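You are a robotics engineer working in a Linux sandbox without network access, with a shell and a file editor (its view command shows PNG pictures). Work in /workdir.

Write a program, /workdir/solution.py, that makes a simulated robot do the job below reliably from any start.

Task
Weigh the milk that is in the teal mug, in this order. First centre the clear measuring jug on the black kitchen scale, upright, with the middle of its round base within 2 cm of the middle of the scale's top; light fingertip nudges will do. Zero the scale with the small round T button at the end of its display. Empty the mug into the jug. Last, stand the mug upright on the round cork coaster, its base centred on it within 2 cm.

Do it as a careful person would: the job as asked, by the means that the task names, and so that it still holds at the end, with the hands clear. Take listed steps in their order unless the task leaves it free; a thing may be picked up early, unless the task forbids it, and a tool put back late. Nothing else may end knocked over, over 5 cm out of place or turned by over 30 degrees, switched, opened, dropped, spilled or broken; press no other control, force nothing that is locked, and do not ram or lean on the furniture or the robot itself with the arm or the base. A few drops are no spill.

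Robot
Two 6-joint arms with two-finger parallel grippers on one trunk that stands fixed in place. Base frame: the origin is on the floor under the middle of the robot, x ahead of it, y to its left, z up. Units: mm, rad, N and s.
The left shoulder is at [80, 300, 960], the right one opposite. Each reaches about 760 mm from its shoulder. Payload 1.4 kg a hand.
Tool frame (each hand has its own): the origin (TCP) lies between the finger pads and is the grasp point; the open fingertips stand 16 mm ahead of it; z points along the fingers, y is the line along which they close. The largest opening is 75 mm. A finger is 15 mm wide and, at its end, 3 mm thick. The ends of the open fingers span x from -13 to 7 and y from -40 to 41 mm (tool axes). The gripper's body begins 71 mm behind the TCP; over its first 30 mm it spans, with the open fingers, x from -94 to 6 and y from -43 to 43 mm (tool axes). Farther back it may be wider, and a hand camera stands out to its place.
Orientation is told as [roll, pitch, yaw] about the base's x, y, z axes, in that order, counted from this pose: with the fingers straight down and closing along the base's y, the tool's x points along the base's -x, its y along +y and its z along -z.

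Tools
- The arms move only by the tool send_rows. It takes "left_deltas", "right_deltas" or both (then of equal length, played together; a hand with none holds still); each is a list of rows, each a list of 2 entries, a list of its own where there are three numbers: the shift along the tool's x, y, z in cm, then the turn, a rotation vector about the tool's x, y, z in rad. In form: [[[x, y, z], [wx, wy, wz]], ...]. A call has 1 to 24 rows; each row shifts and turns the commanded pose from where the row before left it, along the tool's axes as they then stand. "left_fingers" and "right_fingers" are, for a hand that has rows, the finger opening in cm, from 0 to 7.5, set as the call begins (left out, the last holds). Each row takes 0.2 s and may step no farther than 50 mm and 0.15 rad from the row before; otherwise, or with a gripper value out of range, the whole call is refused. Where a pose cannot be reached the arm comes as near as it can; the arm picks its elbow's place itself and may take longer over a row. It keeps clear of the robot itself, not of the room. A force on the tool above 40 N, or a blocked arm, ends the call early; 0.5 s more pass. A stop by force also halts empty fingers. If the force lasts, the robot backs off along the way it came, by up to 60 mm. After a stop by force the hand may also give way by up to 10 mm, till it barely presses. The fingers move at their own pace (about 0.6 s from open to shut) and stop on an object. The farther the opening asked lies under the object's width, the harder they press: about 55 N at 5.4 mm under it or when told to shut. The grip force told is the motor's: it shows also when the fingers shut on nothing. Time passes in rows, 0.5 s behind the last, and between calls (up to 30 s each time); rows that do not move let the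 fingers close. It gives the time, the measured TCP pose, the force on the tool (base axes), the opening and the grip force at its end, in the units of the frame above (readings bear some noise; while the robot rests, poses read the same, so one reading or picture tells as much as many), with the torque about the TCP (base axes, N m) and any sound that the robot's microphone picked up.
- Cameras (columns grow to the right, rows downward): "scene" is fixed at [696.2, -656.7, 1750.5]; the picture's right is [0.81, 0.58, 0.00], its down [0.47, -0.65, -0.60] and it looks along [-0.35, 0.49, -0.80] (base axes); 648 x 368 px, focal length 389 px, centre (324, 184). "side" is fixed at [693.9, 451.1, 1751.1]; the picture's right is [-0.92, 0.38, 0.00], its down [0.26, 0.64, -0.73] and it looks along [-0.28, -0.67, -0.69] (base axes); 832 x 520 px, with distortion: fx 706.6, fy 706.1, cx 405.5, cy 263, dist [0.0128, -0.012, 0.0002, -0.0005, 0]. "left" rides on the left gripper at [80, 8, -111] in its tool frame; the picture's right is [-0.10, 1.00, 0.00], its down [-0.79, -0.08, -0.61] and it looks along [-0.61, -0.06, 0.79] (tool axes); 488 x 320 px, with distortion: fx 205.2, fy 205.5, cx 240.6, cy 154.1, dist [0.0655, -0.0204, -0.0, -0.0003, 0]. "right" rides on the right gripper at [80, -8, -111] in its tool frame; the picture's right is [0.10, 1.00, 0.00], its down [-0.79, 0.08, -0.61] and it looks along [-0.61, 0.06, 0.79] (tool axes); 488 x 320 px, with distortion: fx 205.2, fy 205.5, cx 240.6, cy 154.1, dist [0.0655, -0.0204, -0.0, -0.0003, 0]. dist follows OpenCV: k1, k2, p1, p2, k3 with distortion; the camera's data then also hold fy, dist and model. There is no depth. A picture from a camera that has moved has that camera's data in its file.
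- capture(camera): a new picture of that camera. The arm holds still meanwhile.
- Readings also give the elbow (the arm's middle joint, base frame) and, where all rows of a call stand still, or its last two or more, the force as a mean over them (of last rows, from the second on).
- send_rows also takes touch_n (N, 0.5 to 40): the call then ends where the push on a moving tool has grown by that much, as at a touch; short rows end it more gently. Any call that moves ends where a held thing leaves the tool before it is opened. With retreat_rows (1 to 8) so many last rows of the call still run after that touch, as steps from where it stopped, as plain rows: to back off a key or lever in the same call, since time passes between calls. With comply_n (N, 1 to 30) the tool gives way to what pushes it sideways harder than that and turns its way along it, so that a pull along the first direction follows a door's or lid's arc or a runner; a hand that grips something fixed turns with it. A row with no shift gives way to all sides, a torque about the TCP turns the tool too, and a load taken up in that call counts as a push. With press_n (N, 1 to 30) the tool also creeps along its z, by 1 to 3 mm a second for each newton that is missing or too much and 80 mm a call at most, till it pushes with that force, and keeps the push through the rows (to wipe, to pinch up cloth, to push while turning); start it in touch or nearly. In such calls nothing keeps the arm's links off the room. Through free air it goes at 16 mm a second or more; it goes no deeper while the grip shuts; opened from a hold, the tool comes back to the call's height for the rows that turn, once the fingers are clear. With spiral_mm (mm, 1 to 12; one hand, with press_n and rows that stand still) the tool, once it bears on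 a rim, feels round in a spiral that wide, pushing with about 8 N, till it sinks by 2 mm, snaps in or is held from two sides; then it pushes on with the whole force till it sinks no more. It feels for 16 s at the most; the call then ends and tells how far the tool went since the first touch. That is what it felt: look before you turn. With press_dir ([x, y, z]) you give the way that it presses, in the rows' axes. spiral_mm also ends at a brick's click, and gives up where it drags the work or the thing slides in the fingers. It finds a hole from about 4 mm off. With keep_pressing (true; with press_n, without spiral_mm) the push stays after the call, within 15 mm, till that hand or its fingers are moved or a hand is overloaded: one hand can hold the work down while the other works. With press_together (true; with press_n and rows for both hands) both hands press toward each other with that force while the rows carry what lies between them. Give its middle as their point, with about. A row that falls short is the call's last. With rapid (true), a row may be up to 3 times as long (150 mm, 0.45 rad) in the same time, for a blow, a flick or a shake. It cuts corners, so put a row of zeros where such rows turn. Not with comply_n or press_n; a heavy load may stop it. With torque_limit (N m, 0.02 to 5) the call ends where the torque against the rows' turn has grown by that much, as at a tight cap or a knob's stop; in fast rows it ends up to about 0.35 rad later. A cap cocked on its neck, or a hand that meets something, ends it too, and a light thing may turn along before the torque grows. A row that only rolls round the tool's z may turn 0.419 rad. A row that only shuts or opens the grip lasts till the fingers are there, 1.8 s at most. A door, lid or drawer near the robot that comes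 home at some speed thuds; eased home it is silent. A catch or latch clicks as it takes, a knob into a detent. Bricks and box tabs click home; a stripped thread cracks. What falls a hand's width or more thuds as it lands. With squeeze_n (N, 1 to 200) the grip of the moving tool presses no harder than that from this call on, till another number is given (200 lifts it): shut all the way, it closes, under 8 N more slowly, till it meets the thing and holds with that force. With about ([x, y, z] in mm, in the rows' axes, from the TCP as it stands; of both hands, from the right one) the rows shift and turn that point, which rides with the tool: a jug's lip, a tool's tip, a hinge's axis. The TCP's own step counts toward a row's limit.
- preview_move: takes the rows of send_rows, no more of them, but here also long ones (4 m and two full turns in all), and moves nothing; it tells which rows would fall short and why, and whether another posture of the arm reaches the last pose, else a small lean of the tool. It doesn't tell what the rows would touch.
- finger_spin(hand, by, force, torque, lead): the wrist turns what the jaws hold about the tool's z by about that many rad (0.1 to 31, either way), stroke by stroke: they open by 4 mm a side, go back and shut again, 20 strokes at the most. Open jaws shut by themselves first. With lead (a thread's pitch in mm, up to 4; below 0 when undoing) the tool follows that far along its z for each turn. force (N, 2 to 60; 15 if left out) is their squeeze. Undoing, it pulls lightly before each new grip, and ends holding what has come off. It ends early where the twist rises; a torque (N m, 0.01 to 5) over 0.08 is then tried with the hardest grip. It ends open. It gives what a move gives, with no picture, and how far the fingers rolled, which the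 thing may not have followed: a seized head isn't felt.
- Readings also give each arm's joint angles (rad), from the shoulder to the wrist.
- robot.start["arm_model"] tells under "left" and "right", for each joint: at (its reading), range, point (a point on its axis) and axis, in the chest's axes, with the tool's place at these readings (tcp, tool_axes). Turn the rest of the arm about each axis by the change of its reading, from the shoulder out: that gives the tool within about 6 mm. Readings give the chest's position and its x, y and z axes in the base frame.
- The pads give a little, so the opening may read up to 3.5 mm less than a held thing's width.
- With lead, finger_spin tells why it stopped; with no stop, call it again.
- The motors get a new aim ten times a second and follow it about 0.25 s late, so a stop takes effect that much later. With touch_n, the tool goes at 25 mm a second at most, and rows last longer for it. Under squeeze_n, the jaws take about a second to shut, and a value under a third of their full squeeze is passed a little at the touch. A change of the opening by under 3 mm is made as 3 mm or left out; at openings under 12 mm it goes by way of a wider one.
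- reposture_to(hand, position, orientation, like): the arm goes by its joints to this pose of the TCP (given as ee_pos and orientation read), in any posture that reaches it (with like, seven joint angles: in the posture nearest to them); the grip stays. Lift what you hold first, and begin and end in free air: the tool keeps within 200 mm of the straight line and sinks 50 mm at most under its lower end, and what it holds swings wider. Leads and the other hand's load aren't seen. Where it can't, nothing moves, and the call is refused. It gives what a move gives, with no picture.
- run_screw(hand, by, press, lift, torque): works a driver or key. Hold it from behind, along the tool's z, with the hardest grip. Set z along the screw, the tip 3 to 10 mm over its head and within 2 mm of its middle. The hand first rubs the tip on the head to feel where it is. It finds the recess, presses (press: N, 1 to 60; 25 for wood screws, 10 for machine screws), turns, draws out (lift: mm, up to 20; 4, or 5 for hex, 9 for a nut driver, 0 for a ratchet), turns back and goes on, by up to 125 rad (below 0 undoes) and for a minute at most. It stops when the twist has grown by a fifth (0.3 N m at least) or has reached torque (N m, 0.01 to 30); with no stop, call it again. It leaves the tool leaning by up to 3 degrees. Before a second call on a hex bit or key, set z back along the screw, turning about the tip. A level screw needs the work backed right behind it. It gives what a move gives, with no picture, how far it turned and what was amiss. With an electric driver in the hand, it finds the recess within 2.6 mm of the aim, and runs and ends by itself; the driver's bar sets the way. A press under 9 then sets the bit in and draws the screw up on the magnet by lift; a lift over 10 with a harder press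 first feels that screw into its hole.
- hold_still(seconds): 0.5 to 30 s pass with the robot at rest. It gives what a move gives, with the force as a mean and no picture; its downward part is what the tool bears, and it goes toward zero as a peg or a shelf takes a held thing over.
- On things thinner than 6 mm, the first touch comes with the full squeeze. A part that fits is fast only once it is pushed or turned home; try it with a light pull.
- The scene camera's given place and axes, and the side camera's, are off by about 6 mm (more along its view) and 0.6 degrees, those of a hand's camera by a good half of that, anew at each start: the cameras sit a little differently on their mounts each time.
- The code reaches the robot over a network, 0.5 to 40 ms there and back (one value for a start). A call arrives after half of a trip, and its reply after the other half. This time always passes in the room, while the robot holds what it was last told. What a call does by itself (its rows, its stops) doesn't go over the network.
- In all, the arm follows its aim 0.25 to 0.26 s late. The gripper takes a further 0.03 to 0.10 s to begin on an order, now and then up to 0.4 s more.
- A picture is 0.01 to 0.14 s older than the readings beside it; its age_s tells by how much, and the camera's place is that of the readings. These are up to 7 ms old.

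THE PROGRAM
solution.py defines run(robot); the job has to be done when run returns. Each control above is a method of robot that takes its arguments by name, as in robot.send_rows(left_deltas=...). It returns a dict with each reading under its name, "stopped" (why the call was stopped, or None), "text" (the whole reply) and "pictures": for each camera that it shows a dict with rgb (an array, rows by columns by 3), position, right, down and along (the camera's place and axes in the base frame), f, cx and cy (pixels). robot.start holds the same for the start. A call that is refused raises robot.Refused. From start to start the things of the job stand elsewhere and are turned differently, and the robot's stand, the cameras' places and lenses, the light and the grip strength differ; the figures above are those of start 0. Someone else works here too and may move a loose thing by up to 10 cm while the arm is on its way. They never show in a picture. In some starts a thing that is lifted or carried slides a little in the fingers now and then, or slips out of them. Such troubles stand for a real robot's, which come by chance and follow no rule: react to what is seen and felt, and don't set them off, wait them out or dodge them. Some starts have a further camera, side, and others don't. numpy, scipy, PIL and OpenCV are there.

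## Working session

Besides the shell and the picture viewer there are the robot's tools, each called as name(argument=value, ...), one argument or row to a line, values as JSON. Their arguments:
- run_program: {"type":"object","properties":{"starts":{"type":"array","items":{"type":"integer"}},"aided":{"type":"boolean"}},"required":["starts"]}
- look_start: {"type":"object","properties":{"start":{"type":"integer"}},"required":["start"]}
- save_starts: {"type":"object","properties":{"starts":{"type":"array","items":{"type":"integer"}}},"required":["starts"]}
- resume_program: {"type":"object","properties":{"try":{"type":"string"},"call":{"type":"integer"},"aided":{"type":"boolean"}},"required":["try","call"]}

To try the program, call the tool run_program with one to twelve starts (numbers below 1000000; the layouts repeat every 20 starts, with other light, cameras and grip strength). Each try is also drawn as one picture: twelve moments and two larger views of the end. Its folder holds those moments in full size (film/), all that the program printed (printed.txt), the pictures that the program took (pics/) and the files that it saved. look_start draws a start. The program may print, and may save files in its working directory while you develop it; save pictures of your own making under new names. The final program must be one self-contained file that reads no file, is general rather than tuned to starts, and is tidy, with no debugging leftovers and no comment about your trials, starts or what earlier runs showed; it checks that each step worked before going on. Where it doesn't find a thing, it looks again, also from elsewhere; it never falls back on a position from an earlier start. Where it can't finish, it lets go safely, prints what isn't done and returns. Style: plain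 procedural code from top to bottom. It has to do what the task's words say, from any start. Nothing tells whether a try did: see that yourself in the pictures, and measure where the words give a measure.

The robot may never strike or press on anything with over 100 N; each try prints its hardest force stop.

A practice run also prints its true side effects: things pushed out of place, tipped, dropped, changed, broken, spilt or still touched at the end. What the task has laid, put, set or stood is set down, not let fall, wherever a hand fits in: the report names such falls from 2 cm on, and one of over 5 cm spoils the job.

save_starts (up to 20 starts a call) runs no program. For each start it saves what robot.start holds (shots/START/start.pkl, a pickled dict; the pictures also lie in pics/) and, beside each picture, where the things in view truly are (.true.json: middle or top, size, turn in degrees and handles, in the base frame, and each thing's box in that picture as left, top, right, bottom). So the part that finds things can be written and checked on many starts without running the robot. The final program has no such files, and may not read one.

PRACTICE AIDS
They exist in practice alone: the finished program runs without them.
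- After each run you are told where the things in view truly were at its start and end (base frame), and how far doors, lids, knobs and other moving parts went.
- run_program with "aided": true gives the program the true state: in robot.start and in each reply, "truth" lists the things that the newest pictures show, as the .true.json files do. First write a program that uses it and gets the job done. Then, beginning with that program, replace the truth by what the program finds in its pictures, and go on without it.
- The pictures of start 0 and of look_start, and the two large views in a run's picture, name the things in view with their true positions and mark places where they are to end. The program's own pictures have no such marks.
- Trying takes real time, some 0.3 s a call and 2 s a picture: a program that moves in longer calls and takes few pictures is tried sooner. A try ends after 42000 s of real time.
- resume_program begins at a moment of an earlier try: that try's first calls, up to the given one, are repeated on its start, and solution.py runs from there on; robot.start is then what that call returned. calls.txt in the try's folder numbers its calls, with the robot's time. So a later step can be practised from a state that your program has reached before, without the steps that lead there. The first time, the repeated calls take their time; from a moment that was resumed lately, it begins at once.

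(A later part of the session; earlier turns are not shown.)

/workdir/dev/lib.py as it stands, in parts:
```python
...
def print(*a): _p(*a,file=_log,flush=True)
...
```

View /tmp/disp.png

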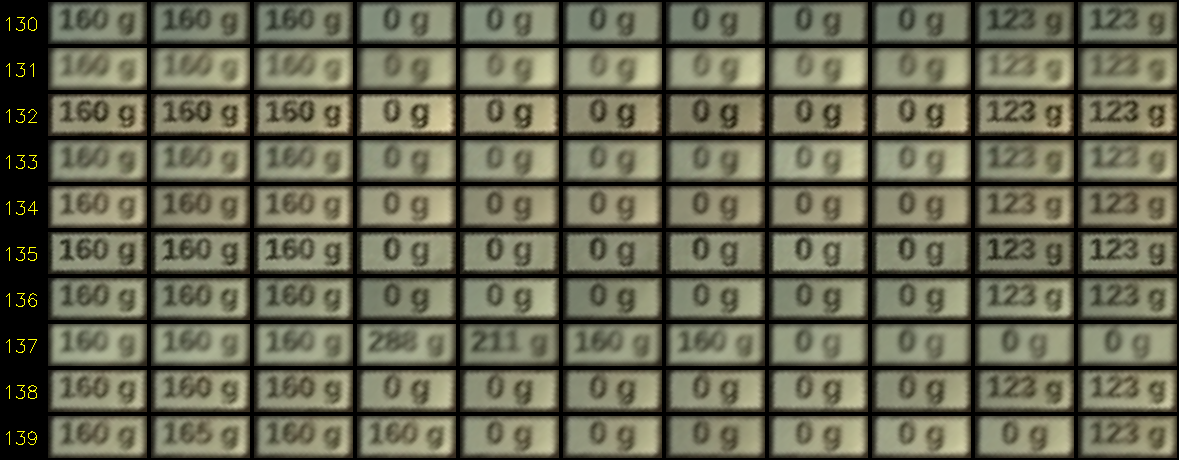

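run_program(
  starts=[140,141,142,143,144,145,146,147,148,149],
)

```text
start 140: the program ran to its end; ended at 153 s after 139 calls; force stops 0; side effects: none; picture: runs/044_start140/film.png
truly, at the start (base frame, mm): measuring jug middle [538.0, -80.0, 1010.0], turned 90.0 degrees; kitchen scale middle [500.0, -50.0, 929.0], turned -90.0 degrees; kitchen scale tare button middle [414.0, -105.0, 939.0], slid to -0.0 (shut 0.0, open 2.0); mug middle [671.0, -333.0, 968.0], turned 90.0 degrees; coaster middle [455.0, -448.0, 923.0], turned -10.0 degrees; jerky pouch middle [465.0, -705.0, 1020.0], turned -180.0 degrees; mints pouch middle [450.0, -750.0, 1017.0], turned -180.0 degrees; wooden catch-all bowl middle [465.0, -750.0, 970.0], turned 90.0 degrees; baking cabinet drawer middle [582.0, 385.0, 774.0], slid to 0.0 (shut 0.0, open 385.0); trail mix pouch middle [485.0, -795.0, 1035.0], turned -180.0 degrees; linen cabinet top drawer middle [582.0, -460.0, 774.0], slid to 0.0 (shut 0.0, open 385.0); sponge middle [660.0, 60.0, 934.0]
truly, at the end (base frame, mm): measuring jug middle [496.0, -34.0, 1010.0], turned 113.0 degrees; kitchen scale middle [500.0, -50.0, 929.0], turned -90.0 degrees; kitchen scale tare button middle [414.0, -105.0, 939.0], slid to -0.0 (shut 0.0, open 2.0); mug middle [439.0, -447.0, 975.0], turned 159.0 degrees; coaster middle [455.0, -448.0, 923.0], turned -10.0 degrees; sponge middle [660.0, 60.0, 934.0]; jerky pouch middle [465.0, -705.0, 1020.0], turned -180.0 degrees; mints pouch middle [450.0, -750.0, 1017.0], turned -180.0 degrees; wooden catch-all bowl middle [465.0, -750.0, 970.0], turned 90.0 degrees; linen cabinet top drawer middle [582.0, -460.0, 774.0], slid to 0.0 (shut 0.0, open 385.0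)
truly, parts that move: kitchen scale tare button slides from 0 (shut) to 2 (open) mm: -0 at the start, -0 to 1 on the way, -0 at the end; baking cabinet drawer slides from 0 (shut) to 385 (open) mm: 0 at the start, 0 to 0 on the way, 0 at the end; linen cabinet top drawer slides from 0 (shut) to 385 (open) mm: 0 at the start, 0 to 0 on the way, 0 at the end

start 141: the program ran to its end; ended at 151 s after 135 calls; force stops 0; side effects: none; picture: runs/044_start141/film.png
truly, at the start (base frame, mm): measuring jug middle [538.0, -80.0, 1010.0], turned 90.0 degrees; kitchen scale middle [500.0, -50.0, 929.0], turned -90.0 degrees; kitchen scale tare button middle [414.0, -105.0, 939.0], slid to -0.0 (shut 0.0, open 2.0); mug middle [516.0, -273.0, 968.0], turned 90.0 degrees; coaster middle [478.0, -481.0, 923.0], turned 88.0 degrees; jerky pouch middle [465.0, -705.0, 1020.0], turned -180.0 degrees; mints pouch middle [450.0, -750.0, 1017.0], turned -180.0 degrees; wooden catch-all bowl middle [465.0, -750.0, 970.0], turned 90.0 degrees; baking cabinet drawer middle [582.0, 385.0, 774.0], slid to 0.0 (shut 0.0, open 385.0); trail mix pouch middle [485.0, -795.0, 1035.0], turned -180.0 degrees; linen cabinet top drawer middle [582.0, -460.0, 774.0], slid to 0.0 (shut 0.0, open 385.0); sponge middle [660.0, 60.0, 934.0]
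truly, at the end (base frame, mm): measuring jug middle [495.0, -37.0, 1010.0], turned 108.0 degrees; kitchen scale middle [500.0, -50.0, 929.0], turned -90.0 degrees; kitchen scale tare button middle [414.0, -105.0, 939.0], slid to -0.0 (shut 0.0, open 2.0); mug middle [472.0, -468.0, 974.0], turned 153.0 degrees; coaster middle [478.0, -481.0, 923.0], turned 88.0 degrees; jerky pouch middle [465.0, -705.0, 1020.0], turned -180.0 degrees; sponge middle [660.0, 60.0, 934.0]; mints pouch middle [450.0, -750.0, 1017.0], turned -180.0 degrees; wooden catch-all bowl middle [465.0, -750.0, 970.0], turned 90.0 degrees; linen cabinet top drawer middle [582.0, -460.0, 774.0], slid to 0.0 (shut 0.0, open 385.0); trail mix pouch middle [485.0, -795.0, 1035.0], turned -180.0 degrees
truly, parts that move: kitchen scale tare button slides from 0 (shut) to 2 (open) mm: -0 at the start, -0 to -0 on the way, -0 at the end; baking cabinet drawer slides from 0 (shut) to 385 (open) mm: 0 at the start, 0 to 0 on the way, 0 at the end; linen cabinet top drawer slides from 0 (shut) to 385 (open) mm: 0 at the start, 0 to 0 on the way, 0 at the end

start 142: the program ran to its end; ended at 157 s after 141 calls; force stops 0; side effects: none; picture: runs/044_start142/film.png
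truly, at the start (base frame, mm): measuring jug middle [538.0, -80.0, 1010.0], turned 90.0 degrees; kitchen scale middle [500.0, -50.0, 929.0], turned -90.0 degrees; kitchen scale tare button middle [414.0, -105.0, 939.0], slid to -0.0 (shut 0.0, open 2.0); mug middle [573.0, -248.0, 968.0], turned 90.0 degrees; coaster middle [478.0, -478.0, 923.0], turned -180.0 degrees; jerky pouch middle [465.0, -705.0, 1020.0], turned -180.0 degrees; mints pouch middle [450.0, -750.0, 1017.0], turned -180.0 degrees; wooden catch-all bowl middle [465.0, -750.0, 970.0], turned 90.0 degrees; baking cabinet drawer middle [582.0, 385.0, 774.0], slid to 0.0 (shut 0.0, open 385.0); trail mix pouch middle [485.0, -795.0, 1035.0], turned -180.0 degrees; linen cabinet top drawer middle [582.0, -460.0, 774.0], slid to 0.0 (shut 0.0, open 385.0); sponge middle [660.0, 60.0, 934.0]
truly, at the end (base frame, mm): measuring jug middle [494.0, -33.0, 1010.0], turned 104.0 degrees; kitchen scale middle [500.0, -50.0, 929.0], turned -90.0 degrees; kitchen scale tare button middle [414.0, -105.0, 939.0], slid to -0.0 (shut 0.0, open 2.0); mug middle [464.0, -471.0, 975.0], turned 156.0 degrees; coaster middle [478.0, -478.0, 923.0], turned -180.0 degrees; jerky pouch middle [465.0, -705.0, 1020.0], turned -180.0 degrees; sponge middle [660.0, 60.0, 934.0]; mints pouch middle [450.0, -750.0, 1017.0], turned -180.0 degrees; wooden catch-all bowl middle [465.0, -750.0, 970.0], turned 90.0 degrees; linen cabinet top drawer middle [582.0, -460.0, 774.0], slid to 0.0 (shut 0.0, open 385.0); trail mix pouch middle [485.0, -795.0, 1035.0], turned -180.0 degrees
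truly, parts that move: kitchen scale tare button slides from 0 (shut) to 2 (open) mm: -0 at the start, -0 to 0.2 on the way, -0 at the end; baking cabinet drawer slides from 0 (shut) to 385 (open) mm: 0 at the start, 0 to 0 on the way, 0 at the end; linen cabinet top drawer slides from 0 (shut) to 385 (open) mm: 0 at the start, 0 to 0 on the way, 0 at the end

start 143: the program ran to its end; ended at 156 s after 135 calls; force stops 0; side effects: none; picture: runs/044_start143/film.png
truly, at the start (base frame, mm): measuring jug middle [588.0, -130.0, 1010.0], turned 90.0 degrees; kitchen scale middle [550.0, -100.0, 929.0], turned -90.0 degrees; kitchen scale tare button middle [464.0, -155.0, 939.0], slid to -0.0 (shut 0.0, open 2.0); mug middle [533.0, -301.0, 968.0], turned 90.0 degrees; coaster middle [434.0, -539.0, 923.0], turned -17.0 degrees; baking cabinet drawer middle [632.0, 335.0, 774.0], slid to 0.0 (shut 0.0, open 385.0); linen cabinet top drawer middle [632.0, -510.0, 774.0], slid to 0.0 (shut 0.0, open 385.0)
truly, at the end (base frame, mm): measuring jug middle [547.0, -84.0, 1010.0], turned 100.0 degrees; kitchen scale middle [550.0, -100.0, 929.0], turned -90.0 degrees; kitchen scale tare button middle [464.0, -155.0, 939.0], slid to -0.0 (shut 0.0, open 2.0); mug middle [420.0, -530.0, 975.0], turned 147.0 degrees; coaster middle [434.0, -539.0, 923.0], turned -17.0 degrees; sponge middle [710.0, 10.0, 934.0]; jerky pouch middle [515.0, -755.0, 1020.0], turned -180.0 degrees; mints pouch middle [500.0, -800.0, 1017.0], turned -180.0 degrees; wooden catch-all bowl middle [515.0, -800.0, 970.0], turned 90.0 degrees
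truly, parts that move: kitchen scale tare button slides from 0 (shut) to 2 (open) mm: -0 at the start, -0 to 0.9 on the way, -0 at the end; baking cabinet drawer slides from 0 (shut) to 385 (open) mm: 0 at the start, 0 to 0 on the way, 0 at the end; linen cabinet top drawer slides from 0 (shut) to 385 (open) mm: 0 at the start, 0 to 0 on the way, 0 at the end

start 144: the program ran to its end; ended at 171 s after 149 calls; force stops 0; side effects: none; picture: runs/044_start144/film.png
truly, at the start (base frame, mm): measuring jug middle [538.0, -80.0, 1010.0], turned 90.0 degrees; kitchen scale middle [500.0, -50.0, 929.0], turned -90.0 degrees; kitchen scale tare button middle [414.0, -105.0, 939.0], slid to -0.0 (shut 0.0, open 2.0); mug middle [635.0, -369.0, 968.0], turned 90.0 degrees; coaster middle [473.0, -458.0, 923.0], turned -106.0 degrees; jerky pouch middle [465.0, -705.0, 1020.0], turned -180.0 degrees; mints pouch middle [450.0, -750.0, 1017.0], turned -180.0 degrees; wooden catch-all bowl middle [465.0, -750.0, 970.0], turned 90.0 degrees; baking cabinet drawer middle [582.0, 385.0, 774.0], slid to 0.0 (shut 0.0, open 385.0); trail mix pouch middle [485.0, -795.0, 1035.0], turned -180.0 degrees; linen cabinet top drawer middle [582.0, -460.0, 774.0], slid to 0.0 (shut 0.0, open 385.0); sponge middle [660.0, 60.0, 934.0]
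truly, at the end (base frame, mm): measuring jug middle [500.0, -36.0, 1010.0], turned 100.0 degrees; kitchen scale middle [500.0, -50.0, 929.0], turned -90.0 degrees; kitchen scale tare button middle [414.0, -105.0, 939.0], slid to -0.0 (shut 0.0, open 2.0); mug middle [449.0, -454.0, 975.0], turned 161.0 degrees; coaster middle [473.0, -458.0, 923.0], turned -106.0 degrees; jerky pouch middle [465.0, -705.0, 1020.0], turned -180.0 degrees; sponge middle [660.0, 60.0, 934.0]; mints pouch middle [450.0, -750.0, 1017.0], turned -180.0 degrees; wooden catch-all bowl middle [465.0, -750.0, 970.0], turned 90.0 degrees; linen cabinet top drawer middle [582.0, -460.0, 774.0], slid to 0.0 (shut 0.0, open 385.0); trail mix pouch middle [485.0, -795.0, 1035.0], turned -180.0 degrees
truly, parts that move: kitchen scale tare button slides from 0 (shut) to 2 (open) mm: -0 at the start, -0 to 0.5 on the way, -0 at the end; baking cabinet drawer slides from 0 (shut) to 385 (open) mm: 0 at the start, 0 to 0 on the way, 0 at the end; linen cabinet top drawer slides from 0 (shut) to 385 (open) mm: 0 at the start, 0 to 0 on the way, 0 at the end

start 145: the program ran to its end; ended at 147 s after 133 calls; force stops 0; side effects: none; picture: runs/044_start145/film.png
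truly, at the start (base frame, mm): measuring jug middle [538.0, -180.0, 1010.0], turned 90.0 degrees; kitchen scale middle [500.0, -150.0, 929.0], turned -90.0 degrees; kitchen scale tare button middle [414.0, -205.0, 939.0], slid to -0.0 (shut 0.0, open 2.0); mug middle [535.0, -419.0, 968.0], turned 90.0 degrees; coaster middle [379.0, -484.0, 923.0], turned -42.0 degrees; baking cabinet drawer middle [582.0, 285.0, 774.0], slid to 0.0 (shut 0.0, open 385.0); jerky pouch middle [465.0, -805.0, 1020.0], turned -180.0 degrees; mints pouch middle [450.0, -850.0, 1017.0], turned -180.0 degrees; linen cabinet top drawer middle [582.0, -560.0, 774.0], slid to 0.0 (shut 0.0, open 385.0)
truly, at the end (base frame, mm): measuring jug middle [501.0, -133.0, 1010.0], turned 90.0 degrees; kitchen scale middle [500.0, -150.0, 929.0], turned -90.0 degrees; kitchen scale tare button middle [414.0, -205.0, 939.0], slid to -0.0 (shut 0.0, open 2.0); mug middle [369.0, -478.0, 974.0], turned 153.0 degrees; coaster middle [379.0, -484.0, 923.0], turned -42.0 degrees; sponge middle [660.0, -40.0, 934.0]
truly, parts that move: kitchen scale tare button slides from 0 (shut) to 2 (open) mm: -0 at the start, -0 to 0.7 on the way, -0 at the end; baking cabinet drawer slides from 0 (shut) to 385 (open) mm: 0 at the start, 0 to 0 on the way, 0 at the end; linen cabinet top drawer slides from 0 (shut) to 385 (open) mm: 0 at the start, 0 to 0 on the way, 0 at the end

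start 146: the program ran to its end; ended at 170 s after 142 calls; force stops 0; side effects: none; picture: runs/044_start146/film.png
truly, at the start (base frame, mm): measuring jug middle [688.0, -30.0, 1010.0], turned 90.0 degrees; kitchen scale middle [650.0, 0.0, 929.0], turned -90.0 degrees; kitchen scale tare button middle [564.0, -55.0, 939.0], slid to -0.0 (shut 0.0, open 2.0); mug middle [630.0, -314.0, 968.0], turned 90.0 degrees; coaster middle [509.0, -360.0, 923.0], turned 5.0 degrees; baking cabinet drawer middle [732.0, 435.0, 774.0], slid to 0.0 (shut 0.0, open 385.0)
truly, at the end (base frame, mm): measuring jug middle [653.0, 17.0, 1010.0], turned 74.0 degrees; kitchen scale middle [650.0, 0.0, 929.0], turned -90.0 degrees; kitchen scale tare button middle [564.0, -55.0, 939.0], slid to -0.0 (shut 0.0, open 2.0); mug middle [491.0, -359.0, 975.0], turned 173.0 degrees; coaster middle [509.0, -360.0, 923.0], turned 5.0 degrees; sponge middle [810.0, 110.0, 934.0]; jerky pouch middle [615.0, -655.0, 1020.0], turned -180.0 degrees
truly, parts that move: kitchen scale tare button slides from 0 (shut) to 2 (open) mm: -0 at the start, -0 to 0.7 on the way, -0 at the end; baking cabinet drawer slides from 0 (shut) to 385 (open) mm: 0 at the start, 0 to 0 on the way, 0 at the end; linen cabinet top drawer slides from 0 (shut) to 385 (open) mm: 0 at the start, 0 to 0 on the way, 0 at the end

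start 147: the program ran to its end; ended at 154 s after 134 calls; force stops 0; side effects: none; picture: runs/044_start147/film.png
truly, at the start (base frame, mm): measuring jug middle [638.0, -80.0, 1010.0], turned 90.0 degrees; kitchen scale middle [600.0, -50.0, 929.0], turned -90.0 degrees; kitchen scale tare button middle [514.0, -105.0, 939.0], slid to -0.0 (shut 0.0, open 2.0); mug middle [554.0, -281.0, 968.0], turned 90.0 degrees; coaster middle [688.0, -449.0, 923.0], turned -150.0 degrees; baking cabinet drawer middle [682.0, 385.0, 774.0], slid to 0.0 (shut 0.0, open 385.0); linen cabinet top drawer middle [682.0, -460.0, 774.0], slid to 0.0 (shut 0.0, open 385.0)
truly, at the end (base frame, mm): measuring jug middle [603.0, -32.0, 1010.0], turned 100.0 degrees; kitchen scale middle [600.0, -50.0, 929.0], turned -90.0 degrees; kitchen scale tare button middle [514.0, -105.0, 939.0], slid to -0.0 (shut 0.0, open 2.0); mug middle [661.0, -445.0, 975.0], turned 170.0 degrees; coaster middle [688.0, -449.0, 923.0], turned -150.0 degrees; jerky pouch middle [565.0, -705.0, 1020.0], turned -180.0 degrees; sponge middle [760.0, 60.0, 934.0]; mints pouch middle [550.0, -750.0, 1017.0], turned -180.0 degrees; wooden catch-all bowl middle [565.0, -750.0, 970.0], turned 90.0 degrees; trail mix pouch middle [585.0, -795.0, 1035.0], turned -180.0 degrees; bowl middle [850.0, -180.0, 951.0], turned 90.0 degrees; spoon middle [871.0, -40.0, 923.0], turned 98.0 degrees
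truly, parts that move: kitchen scale tare button slides from 0 (shut) to 2 (open) mm: -0 at the start, -0 to -0 on the way, -0 at the end; baking cabinet drawer slides from 0 (shut) to 385 (open) mm: 0 at the start, 0 to 0 on the way, 0 at the end; linen cabinet top drawer slides from 0 (shut) to 385 (open) mm: 0 at the start, 0 to 0 on the way, 0 at the end

start 148: the program ran to its end; ended at 168 s after 150 calls; force stops 0; side effects: none; picture: runs/044_start148/film.png
truly, at the start (base frame, mm): measuring jug middle [538.0, -30.0, 1010.0], turned 90.0 degrees; kitchen scale middle [500.0, 0.0, 929.0], turned -90.0 degrees; kitchen scale tare button middle [414.0, -55.0, 939.0], slid to -0.0 (shut 0.0, open 2.0); mug middle [598.0, -197.0, 968.0], turned 90.0 degrees; coaster middle [483.0, -403.0, 923.0], turned 96.0 degrees; jerky pouch middle [465.0, -655.0, 1020.0], turned -180.0 degrees; mints pouch middle [450.0, -700.0, 1017.0], turned -180.0 degrees; wooden catch-all bowl middle [465.0, -700.0, 970.0], turned 90.0 degrees; trail mix pouch middle [485.0, -745.0, 1035.0], turned -180.0 degrees; baking cabinet drawer middle [582.0, 435.0, 774.0], slid to 0.0 (shut 0.0, open 385.0); sponge middle [660.0, 110.0, 934.0]; linen cabinet top drawer middle [582.0, -410.0, 774.0], slid to 0.0 (shut 0.0, open 385.0)
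truly, at the end (base frame, mm): measuring jug middle [495.0, 12.0, 1010.0], turned 102.0 degrees; kitchen scale middle [500.0, 0.0, 929.0], turned -90.0 degrees; kitchen scale tare button middle [414.0, -55.0, 939.0], slid to -0.0 (shut 0.0, open 2.0); mug middle [465.0, -398.0, 975.0], turned 168.0 degrees; coaster middle [483.0, -403.0, 923.0], turned 96.0 degrees; jerky pouch middle [465.0, -655.0, 1020.0], turned -180.0 degrees; mints pouch middle [450.0, -700.0, 1017.0], turned -180.0 degrees; sponge middle [660.0, 110.0, 934.0]; wooden catch-all bowl middle [465.0, -700.0, 970.0], turned 90.0 degrees; linen cabinet top drawer middle [582.0, -410.0, 774.0], slid to 0.0 (shut 0.0, open 385.0); trail mix pouch middle [485.0, -745.0, 1035.0], turned -180.0 degrees
truly, parts that move: kitchen scale tare button slides from 0 (shut) to 2 (open) mm: -0 at the start, -0 to 0.4 on the way, -0 at the end; baking cabinet drawer slides from 0 (shut) to 385 (open) mm: 0 at the start, 0 to 0 on the way, 0 at the end; linen cabinet top drawer slides from 0 (shut) to 385 (open) mm: 0 at the start, 0 to 0 on the way, 0 at the end

start 149: the program ran to its end; ended at 171 s after 158 calls; force stops 0; side effects: none; picture: runs/044_start149/film.png
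truly, at the start (base frame, mm): measuring jug middle [538.0, -80.0, 1010.0], turned 90.0 degrees; kitchen scale middle [500.0, -50.0, 929.0], turned -90.0 degrees; kitchen scale tare button middle [414.0, -105.0, 939.0], slid to -0.0 (shut 0.0, open 2.0); mug middle [554.0, -266.0, 968.0], turned 90.0 degrees; coaster middle [511.0, -451.0, 923.0], turned -76.0 degrees; jerky pouch middle [465.0, -705.0, 1020.0], turned -180.0 degrees; mints pouch middle [450.0, -750.0, 1017.0], turned -180.0 degrees; wooden catch-all bowl middle [465.0, -750.0, 970.0], turned 90.0 degrees; baking cabinet drawer middle [582.0, 385.0, 774.0], slid to 0.0 (shut 0.0, open 385.0); trail mix pouch middle [485.0, -795.0, 1035.0], turned -180.0 degrees; linen cabinet top drawer middle [582.0, -460.0, 774.0], slid to 0.0 (shut 0.0, open 385.0); sponge middle [660.0, 60.0, 934.0]
truly, at the end (base frame, mm): measuring jug middle [495.0, -33.0, 1010.0], turned 100.0 degrees; kitchen scale middle [500.0, -50.0, 929.0], turned -90.0 degrees; kitchen scale tare button middle [414.0, -105.0, 939.0], slid to -0.0 (shut 0.0, open 2.0); mug middle [497.0, -448.0, 975.0], turned 159.0 degrees; coaster middle [511.0, -451.0, 923.0], turned -76.0 degrees; jerky pouch middle [465.0, -705.0, 1020.0], turned -180.0 degrees; sponge middle [660.0, 60.0, 934.0]; mints pouch middle [450.0, -750.0, 1017.0], turned -180.0 degrees; wooden catch-all bowl middle [465.0, -750.0, 970.0], turned 90.0 degrees; linen cabinet top drawer middle [582.0, -460.0, 774.0], slid to 0.0 (shut 0.0, open 385.0); trail mix pouch middle [485.0, -795.0, 1035.0], turned -180.0 degrees; spoon middle [771.0, -40.0, 923.0], turned 98.0 degrees
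truly, parts that move: kitchen scale tare button slides from 0 (shut) to 2 (open) mm: -0 at the start, -0 to 0.5 on the way, -0 at the end; baking cabinet drawer slides from 0 (shut) to 385 (open) mm: 0 at the start, 0 to 0 on the way, 0 at the end; linen cabinet top drawer slides from 0 (shut) to 385 (open) mm: 0 at the start, 0 to 0 on the way, 0 at the end
Trying again: the mug has slipped in the fingers.
```

```bash
cd /workdir/dev; cat > /tmp/c.py <<'E'
import numpy as np
R={140:((496,-34,113),(500,-50),(439,-447,159),(455,-448)),141:((495,-37,108),(500,-50),(472,-468,153),(478,-481)),
142:((494,-33,104),(500,-50),(464,-471,156),(478,-478)),143:((547,-84,100),(550,-100),(420,-530,147),(434,-539)),
144:((500,-36,100),(500,-50),(449,-454,161),(473,-458)),145:((501,-133,90),(500,-150),(369,-478,153),(379,-484)),
146:((653,17,74),(650,0),(491,-359,173),(509,-360)),147:((603,-32,100),(600,-50),(661,-445,170),(688,-449)),
148:((495,12,102),(500,0),(465,-398,168),(483,-403)),149:((495,-33,100),(500,-50),(497,-448,159),(511,-451))}
L=lambda a:np.array([np.cos(np.radians(a)),np.sin(np.radians(a))])
for s,(j,sc,m,c) in R.items():
    print(s,'jug %.1f'%np.linalg.norm(j[:2]-15*L(j[2])-sc),'mug %.1f'%np.linalg.norm(m[:2]-19.5*L(m[2])-c))
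E
python /tmp/c.py; grep . ../runs/044_*/printed.txt; timeout 560 python disp.py 044
```

```text
140 jug 2.9 mug 6.4
141 jug 1.3 mug 12.1
142 jug 3.4 mug 3.9
143 jug 1.3 mug 2.9
144 jug 2.7 mug 6.0
145 jug 2.2 mug 7.9
146 jug 2.8 mug 1.9
147 jug 6.5 mug 7.8
148 jug 3.3 mug 1.4
149 jug 3.3 mug 5.8
../runs/044_start149/printed.txt:Trying again: the mug has slipped in the fingers.
```

View /tmp/disp.png

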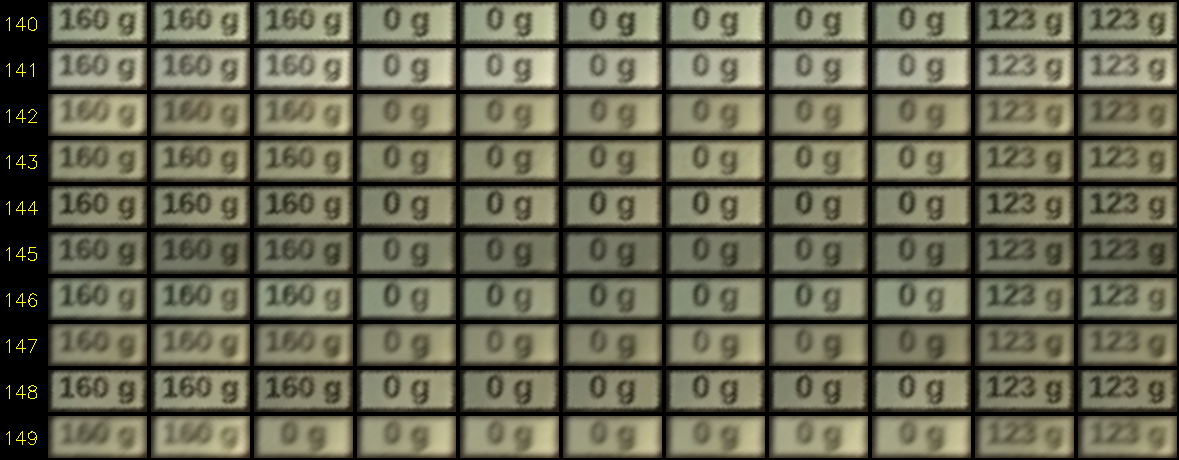

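View /tmp/ends.png

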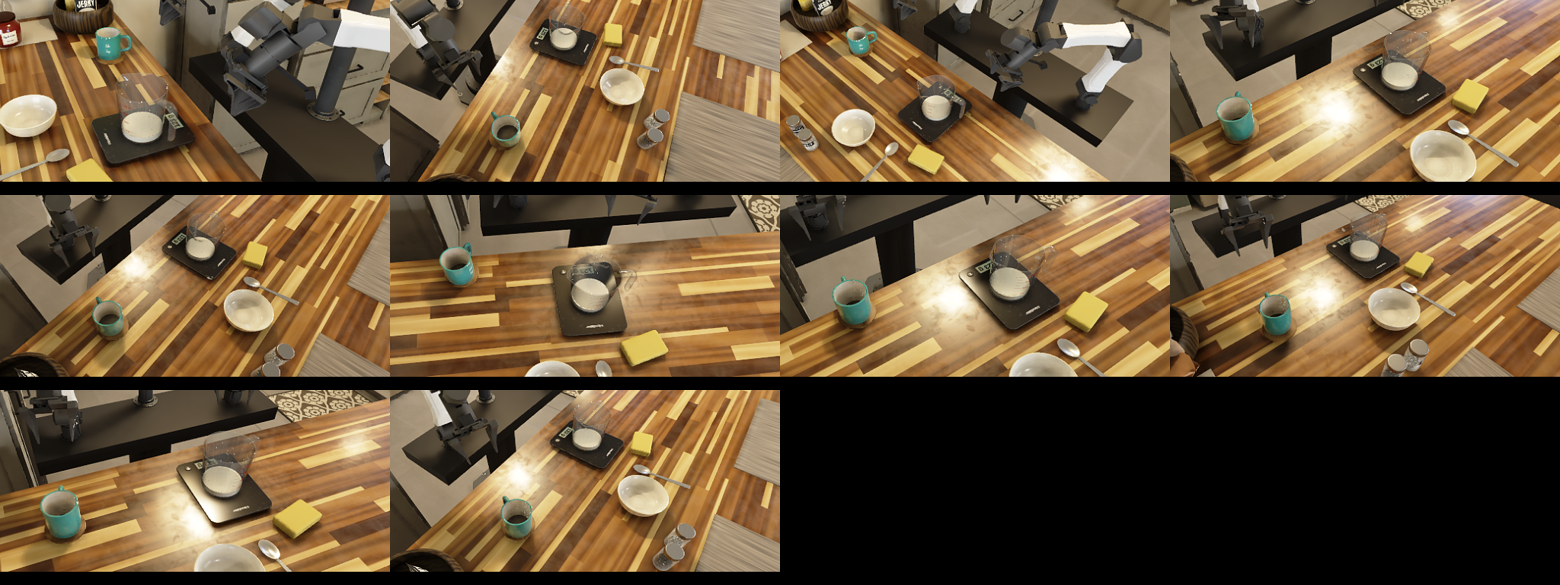

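run_program(
  starts=[150,151,152,153,154,155,156,157,158,159],
)

```text
start 150: the program ran to its end; ended at 178 s after 149 calls; force stops 0; side effects: none; picture: runs/045_start150/film.png
truly, at the start (base frame, mm): measuring jug middle [688.0, -30.0, 1010.0], turned 90.0 degrees; kitchen scale middle [650.0, 0.0, 929.0], turned -90.0 degrees; kitchen scale tare button middle [564.0, -55.0, 939.0], slid to -0.0 (shut 0.0, open 2.0); mug middle [700.0, -359.0, 968.0], turned 90.0 degrees; coaster middle [523.0, -317.0, 923.0], turned 133.0 degrees; linen cabinet top drawer middle [732.0, -410.0, 774.0], slid to 0.0 (shut 0.0, open 385.0); baking cabinet drawer middle [732.0, 435.0, 774.0], slid to 0.0 (shut 0.0, open 385.0); jerky pouch middle [615.0, -655.0, 1020.0], turned -180.0 degrees
truly, at the end (base frame, mm): measuring jug middle [652.0, 15.0, 1010.0], turned 79.0 degrees; kitchen scale middle [650.0, 0.0, 929.0], turned -90.0 degrees; kitchen scale tare button middle [564.0, -55.0, 939.0], slid to -0.0 (shut 0.0, open 2.0); mug middle [507.0, -318.0, 975.0], turned 177.0 degrees; coaster middle [523.0, -317.0, 923.0], turned 133.0 degrees; sponge middle [810.0, 110.0, 934.0]; jerky pouch middle [615.0, -655.0, 1020.0], turned -180.0 degrees
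truly, parts that move: kitchen scale tare button slides from 0 (shut) to 2 (open) mm: -0 at the start, -0 to 0.2 on the way, -0 at the end; linen cabinet top drawer slides from 0 (shut) to 385 (open) mm: 0 at the start, 0 to 0 on the way, 0 at the end; baking cabinet drawer slides from 0 (shut) to 385 (open) mm: 0 at the start, 0 to 0 on the way, 0 at the end

start 151: the program ran to its end; ended at 170 s after 151 calls; force stops 0; side effects: none; picture: runs/045_start151/film.png
truly, at the start (base frame, mm): measuring jug middle [538.0, -80.0, 1010.0], turned 90.0 degrees; kitchen scale middle [500.0, -50.0, 929.0], turned -90.0 degrees; kitchen scale tare button middle [414.0, -105.0, 939.0], slid to -0.0 (shut 0.0, open 2.0); mug middle [614.0, -324.0, 968.0], turned 90.0 degrees; coaster middle [509.0, -286.0, 923.0], turned 92.0 degrees; jerky pouch middle [465.0, -705.0, 1020.0], turned -180.0 degrees; mints pouch middle [450.0, -750.0, 1017.0], turned -180.0 degrees; wooden catch-all bowl middle [465.0, -750.0, 970.0], turned 90.0 degrees; baking cabinet drawer middle [582.0, 385.0, 774.0], slid to 0.0 (shut 0.0, open 385.0); trail mix pouch middle [485.0, -795.0, 1035.0], turned -180.0 degrees; linen cabinet top drawer middle [582.0, -460.0, 774.0], slid to 0.0 (shut 0.0, open 385.0); sponge middle [660.0, 60.0, 934.0]
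truly, at the end (base frame, mm): measuring jug middle [498.0, -36.0, 1010.0], turned 99.0 degrees; kitchen scale middle [500.0, -50.0, 929.0], turned -90.0 degrees; kitchen scale tare button middle [414.0, -105.0, 939.0], slid to -0.0 (shut 0.0, open 2.0); mug middle [481.0, -288.0, 975.0], turned -174.0 degrees; coaster middle [509.0, -286.0, 923.0], turned 92.0 degrees; sponge middle [660.0, 60.0, 934.0]; jerky pouch middle [465.0, -705.0, 1020.0], turned -180.0 degrees; linen cabinet top drawer middle [582.0, -460.0, 774.0], slid to 0.0 (shut 0.0, open 385.0)
truly, parts that move: kitchen scale tare button slides from 0 (shut) to 2 (open) mm: -0 at the start, -0 to 1.9 on the way, -0 at the end; baking cabinet drawer slides from 0 (shut) to 385 (open) mm: 0 at the start, 0 to 0 on the way, 0 at the end; linen cabinet top drawer slides from 0 (shut) to 385 (open) mm: 0 at the start, 0 to 0 on the way, 0 at the end

start 152: the program ran to its end; ended at 196 s after 175 calls; force stops 0; side effects: none; picture: runs/045_start152/film.png
truly, at the start (base frame, mm): measuring jug middle [538.0, -80.0, 1010.0], turned 90.0 degrees; kitchen scale middle [500.0, -50.0, 929.0], turned -90.0 degrees; kitchen scale tare button middle [414.0, -105.0, 939.0], slid to -0.0 (shut 0.0, open 2.0); mug middle [536.0, -385.0, 968.0], turned 90.0 degrees; coaster middle [464.0, -541.0, 923.0], turned 103.0 degrees; jerky pouch middle [465.0, -705.0, 1020.0], turned -180.0 degrees; mints pouch middle [450.0, -750.0, 1017.0], turned -180.0 degrees; wooden catch-all bowl middle [465.0, -750.0, 970.0], turned 90.0 degrees; baking cabinet drawer middle [582.0, 385.0, 774.0], slid to 0.0 (shut 0.0, open 385.0); trail mix pouch middle [485.0, -795.0, 1035.0],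 turned -180.0 degrees; linen cabinet top drawer middle [582.0, -460.0, 774.0], slid to 0.0 (shut 0.0, open 385.0); sponge middle [660.0, 60.0, 934.0]
truly, at the end (base frame, mm): measuring jug middle [495.0, -32.0, 1010.0], turned 101.0 degrees; kitchen scale middle [500.0, -50.0, 929.0], turned -90.0 degrees; kitchen scale tare button middle [414.0, -105.0, 939.0], slid to -0.0 (shut 0.0, open 2.0); mug middle [451.0, -530.0, 975.0], turned 146.0 degrees; coaster middle [464.0, -541.0, 923.0], turned 103.0 degrees; jerky pouch middle [465.0, -705.0, 1020.0], turned -180.0 degrees; mints pouch middle [450.0, -750.0, 1017.0], turned -180.0 degrees; wooden catch-all bowl middle [465.0, -750.0, 970.0], turned 90.0 degrees; sponge middle [660.0, 60.0, 934.0]; trail mix pouch middle [485.0, -795.0, 1035.0], turned -180.0 degrees; linen cabinet top drawer middle [582.0, -460.0, 774.0], slid to 0.0 (shut 0.0, open 385.0)
truly, parts that move: kitchen scale tare button slides from 0 (shut) to 2 (open) mm: -0 at the start, -0 to 0.2 on the way, -0 at the end; baking cabinet drawer slides from 0 (shut) to 385 (open) mm: 0 at the start, 0 to 0 on the way, 0 at the end; linen cabinet top drawer slides from 0 (shut) to 385 (open) mm: 0 at the start, 0 to 0 on the way, 0 at the end
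Trying again: the right arm was stopped: stopped in row 9 (right hand): the held thing left the tool; the commanded pose is now the measured one.

start 153: the program ran to its end; ended at 148 s after 135 calls; force stops 0; side effects: none; picture: runs/045_start153/film.png
truly, at the start (base frame, mm): measuring jug middle [538.0, -80.0, 1010.0], turned 90.0 degrees; kitchen scale middle [500.0, -50.0, 929.0], turned -90.0 degrees; kitchen scale tare button middle [414.0, -105.0, 939.0], slid to -0.0 (shut 0.0, open 2.0); mug middle [655.0, -327.0, 968.0], turned 90.0 degrees; coaster middle [516.0, -420.0, 923.0], turned -158.0 degrees; jerky pouch middle [465.0, -705.0, 1020.0], turned -180.0 degrees; mints pouch middle [450.0, -750.0, 1017.0], turned -180.0 degrees; wooden catch-all bowl middle [465.0, -750.0, 970.0], turned 90.0 degrees; baking cabinet drawer middle [582.0, 385.0, 774.0], slid to 0.0 (shut 0.0, open 385.0); trail mix pouch middle [485.0, -795.0, 1035.0], turned -180.0 degrees; linen cabinet top drawer middle [582.0, -460.0, 774.0], slid to 0.0 (shut 0.0, open 385.0); sponge middle [660.0, 60.0, 934.0]
truly, at the end (base frame, mm): measuring jug middle [502.0, -37.0, 1010.0], turned 100.0 degrees; kitchen scale middle [500.0, -50.0, 929.0], turned -90.0 degrees; kitchen scale tare button middle [414.0, -105.0, 939.0], slid to -0.0 (shut 0.0, open 2.0); mug middle [500.0, -418.0, 975.0], turned 164.0 degrees; coaster middle [516.0, -420.0, 923.0], turned -158.0 degrees; jerky pouch middle [465.0, -705.0, 1020.0], turned -180.0 degrees; sponge middle [660.0, 60.0, 934.0]; mints pouch middle [450.0, -750.0, 1017.0], turned -180.0 degrees; linen cabinet top drawer middle [582.0, -460.0, 774.0], slid to 0.0 (shut 0.0, open 385.0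); wooden catch-all bowl middle [465.0, -750.0, 970.0], turned 90.0 degrees; trail mix pouch middle [485.0, -795.0, 1035.0], turned -180.0 degrees
truly, parts that move: kitchen scale tare button slides from 0 (shut) to 2 (open) mm: -0 at the start, -0 to 0.8 on the way, -0 at the end; baking cabinet drawer slides from 0 (shut) to 385 (open) mm: 0 at the start, 0 to 0 on the way, 0 at the end; linen cabinet top drawer slides from 0 (shut) to 385 (open) mm: 0 at the start, 0 to 0 on the way, 0 at the end

start 154: the program ran to its end; ended at 154 s after 140 calls; force stops 0; side effects: none; picture: runs/045_start154/film.png
truly, at the start (base frame, mm): measuring jug middle [538.0, -80.0, 1010.0], turned 90.0 degrees; kitchen scale middle [500.0, -50.0, 929.0], turned -90.0 degrees; kitchen scale tare button middle [414.0, -105.0, 939.0], slid to -0.0 (shut 0.0, open 2.0); mug middle [603.0, -310.0, 968.0], turned 90.0 degrees; coaster middle [499.0, -453.0, 923.0], turned -128.0 degrees; jerky pouch middle [465.0, -705.0, 1020.0], turned -180.0 degrees; mints pouch middle [450.0, -750.0, 1017.0], turned -180.0 degrees; wooden catch-all bowl middle [465.0, -750.0, 970.0], turned 90.0 degrees; baking cabinet drawer middle [582.0, 385.0, 774.0], slid to 0.0 (shut 0.0, open 385.0); trail mix pouch middle [485.0, -795.0, 1035.0], turned -180.0 degrees; linen cabinet top drawer middle [582.0, -460.0, 774.0], slid to 0.0 (shut 0.0, open 385.0); sponge middle [660.0, 60.0, 934.0]
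truly, at the end (base frame, mm): measuring jug middle [500.0, -36.0, 1010.0], turned 99.0 degrees; kitchen scale middle [500.0, -50.0, 929.0], turned -90.0 degrees; kitchen scale tare button middle [414.0, -105.0, 939.0], slid to -0.0 (shut 0.0, open 2.0); mug middle [479.0, -442.0, 975.0], turned 162.0 degrees; coaster middle [499.0, -453.0, 923.0], turned -128.0 degrees; jerky pouch middle [465.0, -705.0, 1020.0], turned -180.0 degrees; sponge middle [660.0, 60.0, 934.0]; mints pouch middle [450.0, -750.0, 1017.0], turned -180.0 degrees; wooden catch-all bowl middle [465.0, -750.0, 970.0], turned 90.0 degrees; linen cabinet top drawer middle [582.0, -460.0, 774.0], slid to 0.0 (shut 0.0, open 385.0); trail mix pouch middle [485.0, -795.0, 1035.0], turned -180.0 degrees
truly, parts that move: kitchen scale tare button slides from 0 (shut) to 2 (open) mm: -0 at the start, -0 to 0.1 on the way, -0 at the end; baking cabinet drawer slides from 0 (shut) to 385 (open) mm: 0 at the start, 0 to 0 on the way, 0 at the end; linen cabinet top drawer slides from 0 (shut) to 385 (open) mm: 0 at the start, 0 to 0 on the way, 0 at the end

start 155: the program ran to its end; ended at 164 s after 140 calls; force stops 0; side effects: none; picture: runs/045_start155/film.png
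truly, at the start (base frame, mm): measuring jug middle [538.0, -180.0, 1010.0], turned 90.0 degrees; kitchen scale middle [500.0, -150.0, 929.0], turned -90.0 degrees; kitchen scale tare button middle [414.0, -205.0, 939.0], slid to -0.0 (shut 0.0, open 2.0); mug middle [540.0, -464.0, 968.0], turned 90.0 degrees; coaster middle [396.0, -468.0, 923.0], turned -121.0 degrees; baking cabinet drawer middle [582.0, 285.0, 774.0], slid to 0.0 (shut 0.0, open 385.0); jerky pouch middle [465.0, -805.0, 1020.0], turned -180.0 degrees; mints pouch middle [450.0, -850.0, 1017.0], turned -180.0 degrees; linen cabinet top drawer middle [582.0, -560.0, 774.0], slid to 0.0 (shut 0.0, open 385.0)
truly, at the end (base frame, mm): measuring jug middle [495.0, -135.0, 1010.0], turned 101.0 degrees; kitchen scale middle [500.0, -150.0, 929.0], turned -90.0 degrees; kitchen scale tare button middle [414.0, -205.0, 939.0], slid to -0.0 (shut 0.0, open 2.0); mug middle [384.0, -463.0, 974.0], turned 154.0 degrees; coaster middle [396.0, -468.0, 923.0], turned -121.0 degrees; sponge middle [660.0, -40.0, 934.0]
truly, parts that move: kitchen scale tare button slides from 0 (shut) to 2 (open) mm: -0 at the start, -0 to 0.8 on the way, -0 at the end; baking cabinet drawer slides from 0 (shut) to 385 (open) mm: 0 at the start, 0 to 0 on the way, 0 at the end; linen cabinet top drawer slides from 0 (shut) to 385 (open) mm: 0 at the start, 0 to 0 on the way, 0 at the end

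start 156: the program ran to its end; ended at 175 s after 151 calls; force stops 0; side effects: none; picture: runs/045_start156/film.png
truly, at the start (base frame, mm): measuring jug middle [538.0, -30.0, 1010.0], turned 90.0 degrees; kitchen scale middle [500.0, 0.0, 929.0], turned -90.0 degrees; kitchen scale tare button middle [414.0, -55.0, 939.0], slid to -0.0 (shut 0.0, open 2.0); mug middle [536.0, -258.0, 968.0], turned 90.0 degrees; coaster middle [538.0, -434.0, 923.0], turned -46.0 degrees; jerky pouch middle [465.0, -655.0, 1020.0], turned -180.0 degrees; mints pouch middle [450.0, -700.0, 1017.0], turned -180.0 degrees; wooden catch-all bowl middle [465.0, -700.0, 970.0], turned 90.0 degrees; trail mix pouch middle [485.0, -745.0, 1035.0], turned -180.0 degrees; baking cabinet drawer middle [582.0, 435.0, 774.0], slid to 0.0 (shut 0.0, open 385.0); sponge middle [660.0, 110.0, 934.0]; linen cabinet top drawer middle [582.0, -410.0, 774.0], slid to 0.0 (shut 0.0, open 385.0)
truly, at the end (base frame, mm): measuring jug middle [495.0, 15.0, 1010.0], turned 100.0 degrees; kitchen scale middle [500.0, 0.0, 929.0], turned -90.0 degrees; kitchen scale tare button middle [414.0, -55.0, 939.0], slid to -0.0 (shut 0.0, open 2.0); mug middle [521.0, -430.0, 975.0], turned 166.0 degrees; coaster middle [538.0, -434.0, 923.0], turned -46.0 degrees; jerky pouch middle [465.0, -655.0, 1020.0], turned -180.0 degrees; mints pouch middle [450.0, -700.0, 1017.0], turned -180.0 degrees; wooden catch-all bowl middle [465.0, -700.0, 970.0], turned 90.0 degrees; sponge middle [660.0, 110.0, 934.0]; trail mix pouch middle [485.0, -745.0, 1035.0], turned -180.0 degrees; linen cabinet top drawer middle [582.0, -410.0, 774.0], slid to 0.0 (shut 0.0, open 385.0)
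truly, parts that move: kitchen scale tare button slides from 0 (shut) to 2 (open) mm: -0 at the start, -0 to 1.5 on the way, -0 at the end; baking cabinet drawer slides from 0 (shut) to 385 (open) mm: 0 at the start, 0 to 0 on the way, 0 at the end; linen cabinet top drawer slides from 0 (shut) to 385 (open) mm: 0 at the start, 0 to 0 on the way, 0 at the end

start 157: the program ran to its end; ended at 157 s after 141 calls; force stops 0; side effects: none; picture: runs/045_start157/film.png
truly, at the start (base frame, mm): measuring jug middle [538.0, -80.0, 1010.0], turned 90.0 degrees; kitchen scale middle [500.0, -50.0, 929.0], turned -90.0 degrees; kitchen scale tare button middle [414.0, -105.0, 939.0], slid to -0.0 (shut 0.0, open 2.0); mug middle [598.0, -307.0, 968.0], turned 90.0 degrees; coaster middle [580.0, -496.0, 923.0], turned -68.0 degrees; jerky pouch middle [465.0, -705.0, 1020.0], turned -180.0 degrees; mints pouch middle [450.0, -750.0, 1017.0], turned -180.0 degrees; wooden catch-all bowl middle [465.0, -750.0, 970.0], turned 90.0 degrees; baking cabinet drawer middle [582.0, 385.0, 774.0], slid to 0.0 (shut 0.0, open 385.0); trail mix pouch middle [485.0, -795.0, 1035.0], turned -180.0 degrees; linen cabinet top drawer middle [582.0, -460.0, 774.0], slid to 0.0 (shut 0.0, open 385.0); sponge middle [660.0, 60.0, 934.0]
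truly, at the end (base frame, mm): measuring jug middle [490.0, -37.0, 1010.0], turned 107.0 degrees; kitchen scale middle [500.0, -50.0, 929.0], turned -90.0 degrees; kitchen scale tare button middle [414.0, -105.0, 939.0], slid to -0.0 (shut 0.0, open 2.0); mug middle [561.0, -488.0, 975.0], turned 159.0 degrees; coaster middle [580.0, -496.0, 923.0], turned -68.0 degrees; jerky pouch middle [465.0, -705.0, 1020.0], turned -180.0 degrees; mints pouch middle [450.0, -750.0, 1017.0], turned -180.0 degrees; wooden catch-all bowl middle [465.0, -750.0, 970.0], turned 90.0 degrees; linen cabinet top drawer middle [582.0, -460.0, 774.0], slid to 0.0 (shut 0.0, open 385.0); sponge middle [660.0, 60.0, 934.0]; trail mix pouch middle [485.0, -795.0, 1035.0], turned -180.0 degrees; candle lid middle [760.0, -695.0, 1028.0], turned -170.0 degrees; bowl middle [750.0, -180.0, 951.0], turned 90.0 degrees
truly, parts that move: kitchen scale tare button slides from 0 (shut) to 2 (open) mm: -0 at the start, -0 to 0.8 on the way, -0 at the end; baking cabinet drawer slides from 0 (shut) to 385 (open) mm: 0 at the start, 0 to 0 on the way, 0 at the end; linen cabinet top drawer slides from 0 (shut) to 385 (open) mm: 0 at the start, 0 to 0 on the way, 0 at the end

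start 158: the program ran to its end; ended at 157 s after 139 calls; force stops 0; side effects: none; picture: runs/045_start158/film.png
truly, at the start (base frame, mm): measuring jug middle [588.0, -80.0, 1010.0], turned 90.0 degrees; kitchen scale middle [550.0, -50.0, 929.0], turned -90.0 degrees; kitchen scale tare button middle [464.0, -105.0, 939.0], slid to -0.0 (shut 0.0, open 2.0); mug middle [539.0, -274.0, 968.0], turned 90.0 degrees; coaster middle [477.0, -454.0, 923.0], turned -67.0 degrees; baking cabinet drawer middle [632.0, 385.0, 774.0], slid to 0.0 (shut 0.0, open 385.0); linen cabinet top drawer middle [632.0, -460.0, 774.0], slid to 0.0 (shut 0.0, open 385.0)
truly, at the end (base frame, mm): measuring jug middle [551.0, -34.0, 1010.0], turned 97.0 degrees; kitchen scale middle [550.0, -50.0, 929.0], turned -90.0 degrees; kitchen scale tare button middle [464.0, -105.0, 939.0], slid to -0.0 (shut 0.0, open 2.0); mug middle [462.0, -446.0, 975.0], turned 160.0 degrees; coaster middle [477.0, -454.0, 923.0], turned -67.0 degrees; sponge middle [710.0, 60.0, 934.0]; jerky pouch middle [515.0, -705.0, 1020.0], turned -180.0 degrees; mints pouch middle [500.0, -750.0, 1017.0], turned -180.0 degrees; wooden catch-all bowl middle [515.0, -750.0, 970.0], turned 90.0 degrees; linen cabinet top drawer middle [632.0, -460.0, 774.0], slid to 0.0 (shut 0.0, open 385.0)
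truly, parts that move: kitchen scale tare button slides from 0 (shut) to 2 (open) mm: -0 at the start, -0 to 1 on the way, -0 at the end; baking cabinet drawer slides from 0 (shut) to 385 (open) mm: 0 at the start, 0 to 0 on the way, 0 at the end; linen cabinet top drawer slides from 0 (shut) to 385 (open) mm: 0 at the start, 0 to 0 on the way, 0 at the end

start 159: the program ran to its end; ended at 153 s after 137 calls; force stops 0; side effects: none; picture: runs/045_start159/film.png
truly, at the start (base frame, mm): measuring jug middle [538.0, -80.0, 1010.0], turned 90.0 degrees; kitchen scale middle [500.0, -50.0, 929.0], turned -90.0 degrees; kitchen scale tare button middle [414.0, -105.0, 939.0], slid to -0.0 (shut 0.0, open 2.0); mug middle [532.0, -267.0, 968.0], turned 90.0 degrees; coaster middle [550.0, -430.0, 923.0], turned -93.0 degrees; jerky pouch middle [465.0, -705.0, 1020.0], turned -180.0 degrees; mints pouch middle [450.0, -750.0, 1017.0], turned -180.0 degrees; wooden catch-all bowl middle [465.0, -750.0, 970.0], turned 90.0 degrees; baking cabinet drawer middle [582.0, 385.0, 774.0], slid to 0.0 (shut 0.0, open 385.0); trail mix pouch middle [485.0, -795.0, 1035.0], turned -180.0 degrees; linen cabinet top drawer middle [582.0, -460.0, 774.0], slid to 0.0 (shut 0.0, open 385.0); sponge middle [660.0, 60.0, 934.0]
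truly, at the end (base frame, mm): measuring jug middle [497.0, -37.0, 1010.0], turned 100.0 degrees; kitchen scale middle [500.0, -50.0, 929.0], turned -90.0 degrees; kitchen scale tare button middle [414.0, -105.0, 939.0], slid to -0.0 (shut 0.0, open 2.0); mug middle [536.0, -427.0, 974.0], turned 163.0 degrees; coaster middle [550.0, -430.0, 923.0], turned -93.0 degrees; jerky pouch middle [465.0, -705.0, 1020.0], turned -180.0 degrees; sponge middle [660.0, 60.0, 934.0]; linen cabinet top drawer middle [582.0, -460.0, 774.0], slid to 0.0 (shut 0.0, open 385.0); mints pouch middle [450.0, -750.0, 1017.0], turned -180.0 degrees; wooden catch-all bowl middle [465.0, -750.0, 970.0], turned 90.0 degrees; trail mix pouch middle [485.0, -795.0, 1035.0], turned -180.0 degrees; bowl middle [750.0, -180.0, 951.0], turned 90.0 degrees
truly, parts that move: kitchen scale tare button slides from 0 (shut) to 2 (open) mm: -0 at the start, -0 to 0.8 on the way, -0 at the end; baking cabinet drawer slides from 0 (shut) to 385 (open) mm: 0 at the start, 0 to 0 on the way, 0 at the end; linen cabinet top drawer slides from 0 (shut) to 385 (open) mm: 0 at the start, 0 to 0 on the way, 0 at the end
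```

```bash
cd /workdir/dev; cat > /tmp/c.py <<'E'
import numpy as np
R={150:((652,15,79),(650,0),(507,-318,177),(523,-317)),151:((498,-36,99),(500,-50),(481,-288,-174),(509,-286)),
152:((495,-32,101),(500,-50),(451,-530,146),(464,-541)),153:((502,-37,100),(500,-50),(500,-418,164),(516,-420)),
154:((500,-36,99),(500,-50),(479,-442,162),(499,-453)),155:((495,-135,101),(500,-150),(384,-463,154),(396,-468)),
156:((495,15,100),(500,0),(521,-430,166),(538,-434)),157:((490,-37,107),(500,-50),(561,-488,159),(580,-496)),
158:((551,-34,97),(550,-50),(462,-446,160),(477,-454)),159:((497,-37,100),(500,-50),(536,-427,163),(550,-430))}
L=lambda a:np.array([np.cos(np.radians(a)),np.sin(np.radians(a))])
for s,(j,sc,m,c) in R.items():
    print(s,'jug %.1f'%np.linalg.norm(j[:2]-15*L(j[2])-sc),'mug %.1f'%np.linalg.norm(m[:2]-19.5*L(m[2])-c))
E
python /tmp/c.py; grep . ../runs/045_*/printed.txt; timeout 560 python disp.py 045; cmp ../solution.py final_v4.py && cmp ../solution.py ../runs/045_start159/solution.py && echo same; grep -n "open(\|^import\|^from\|truth" ../solution.py
```

```text
150 jug 0.9 mug 4.0
151 jug 0.9 mug 8.6
152 jug 3.9 mug 3.2
153 jug 4.9 mug 4.4
154 jug 2.5 mug 5.2
155 jug 2.2 mug 6.6
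156 jug 2.4 mug 2.1
157 jug 5.8 mug 1.3
158 jug 3.0 mug 3.6
159 jug 1.8 mug 5.4
../runs/045_start152/printed.txt:Trying again: the right arm was stopped: stopped in row 9 (right hand): the held thing left the tool; the commanded pose is now the measured one.
same
5:import cv2
6:import numpy as np
7:from scipy.spatial.transform import Rotation
```

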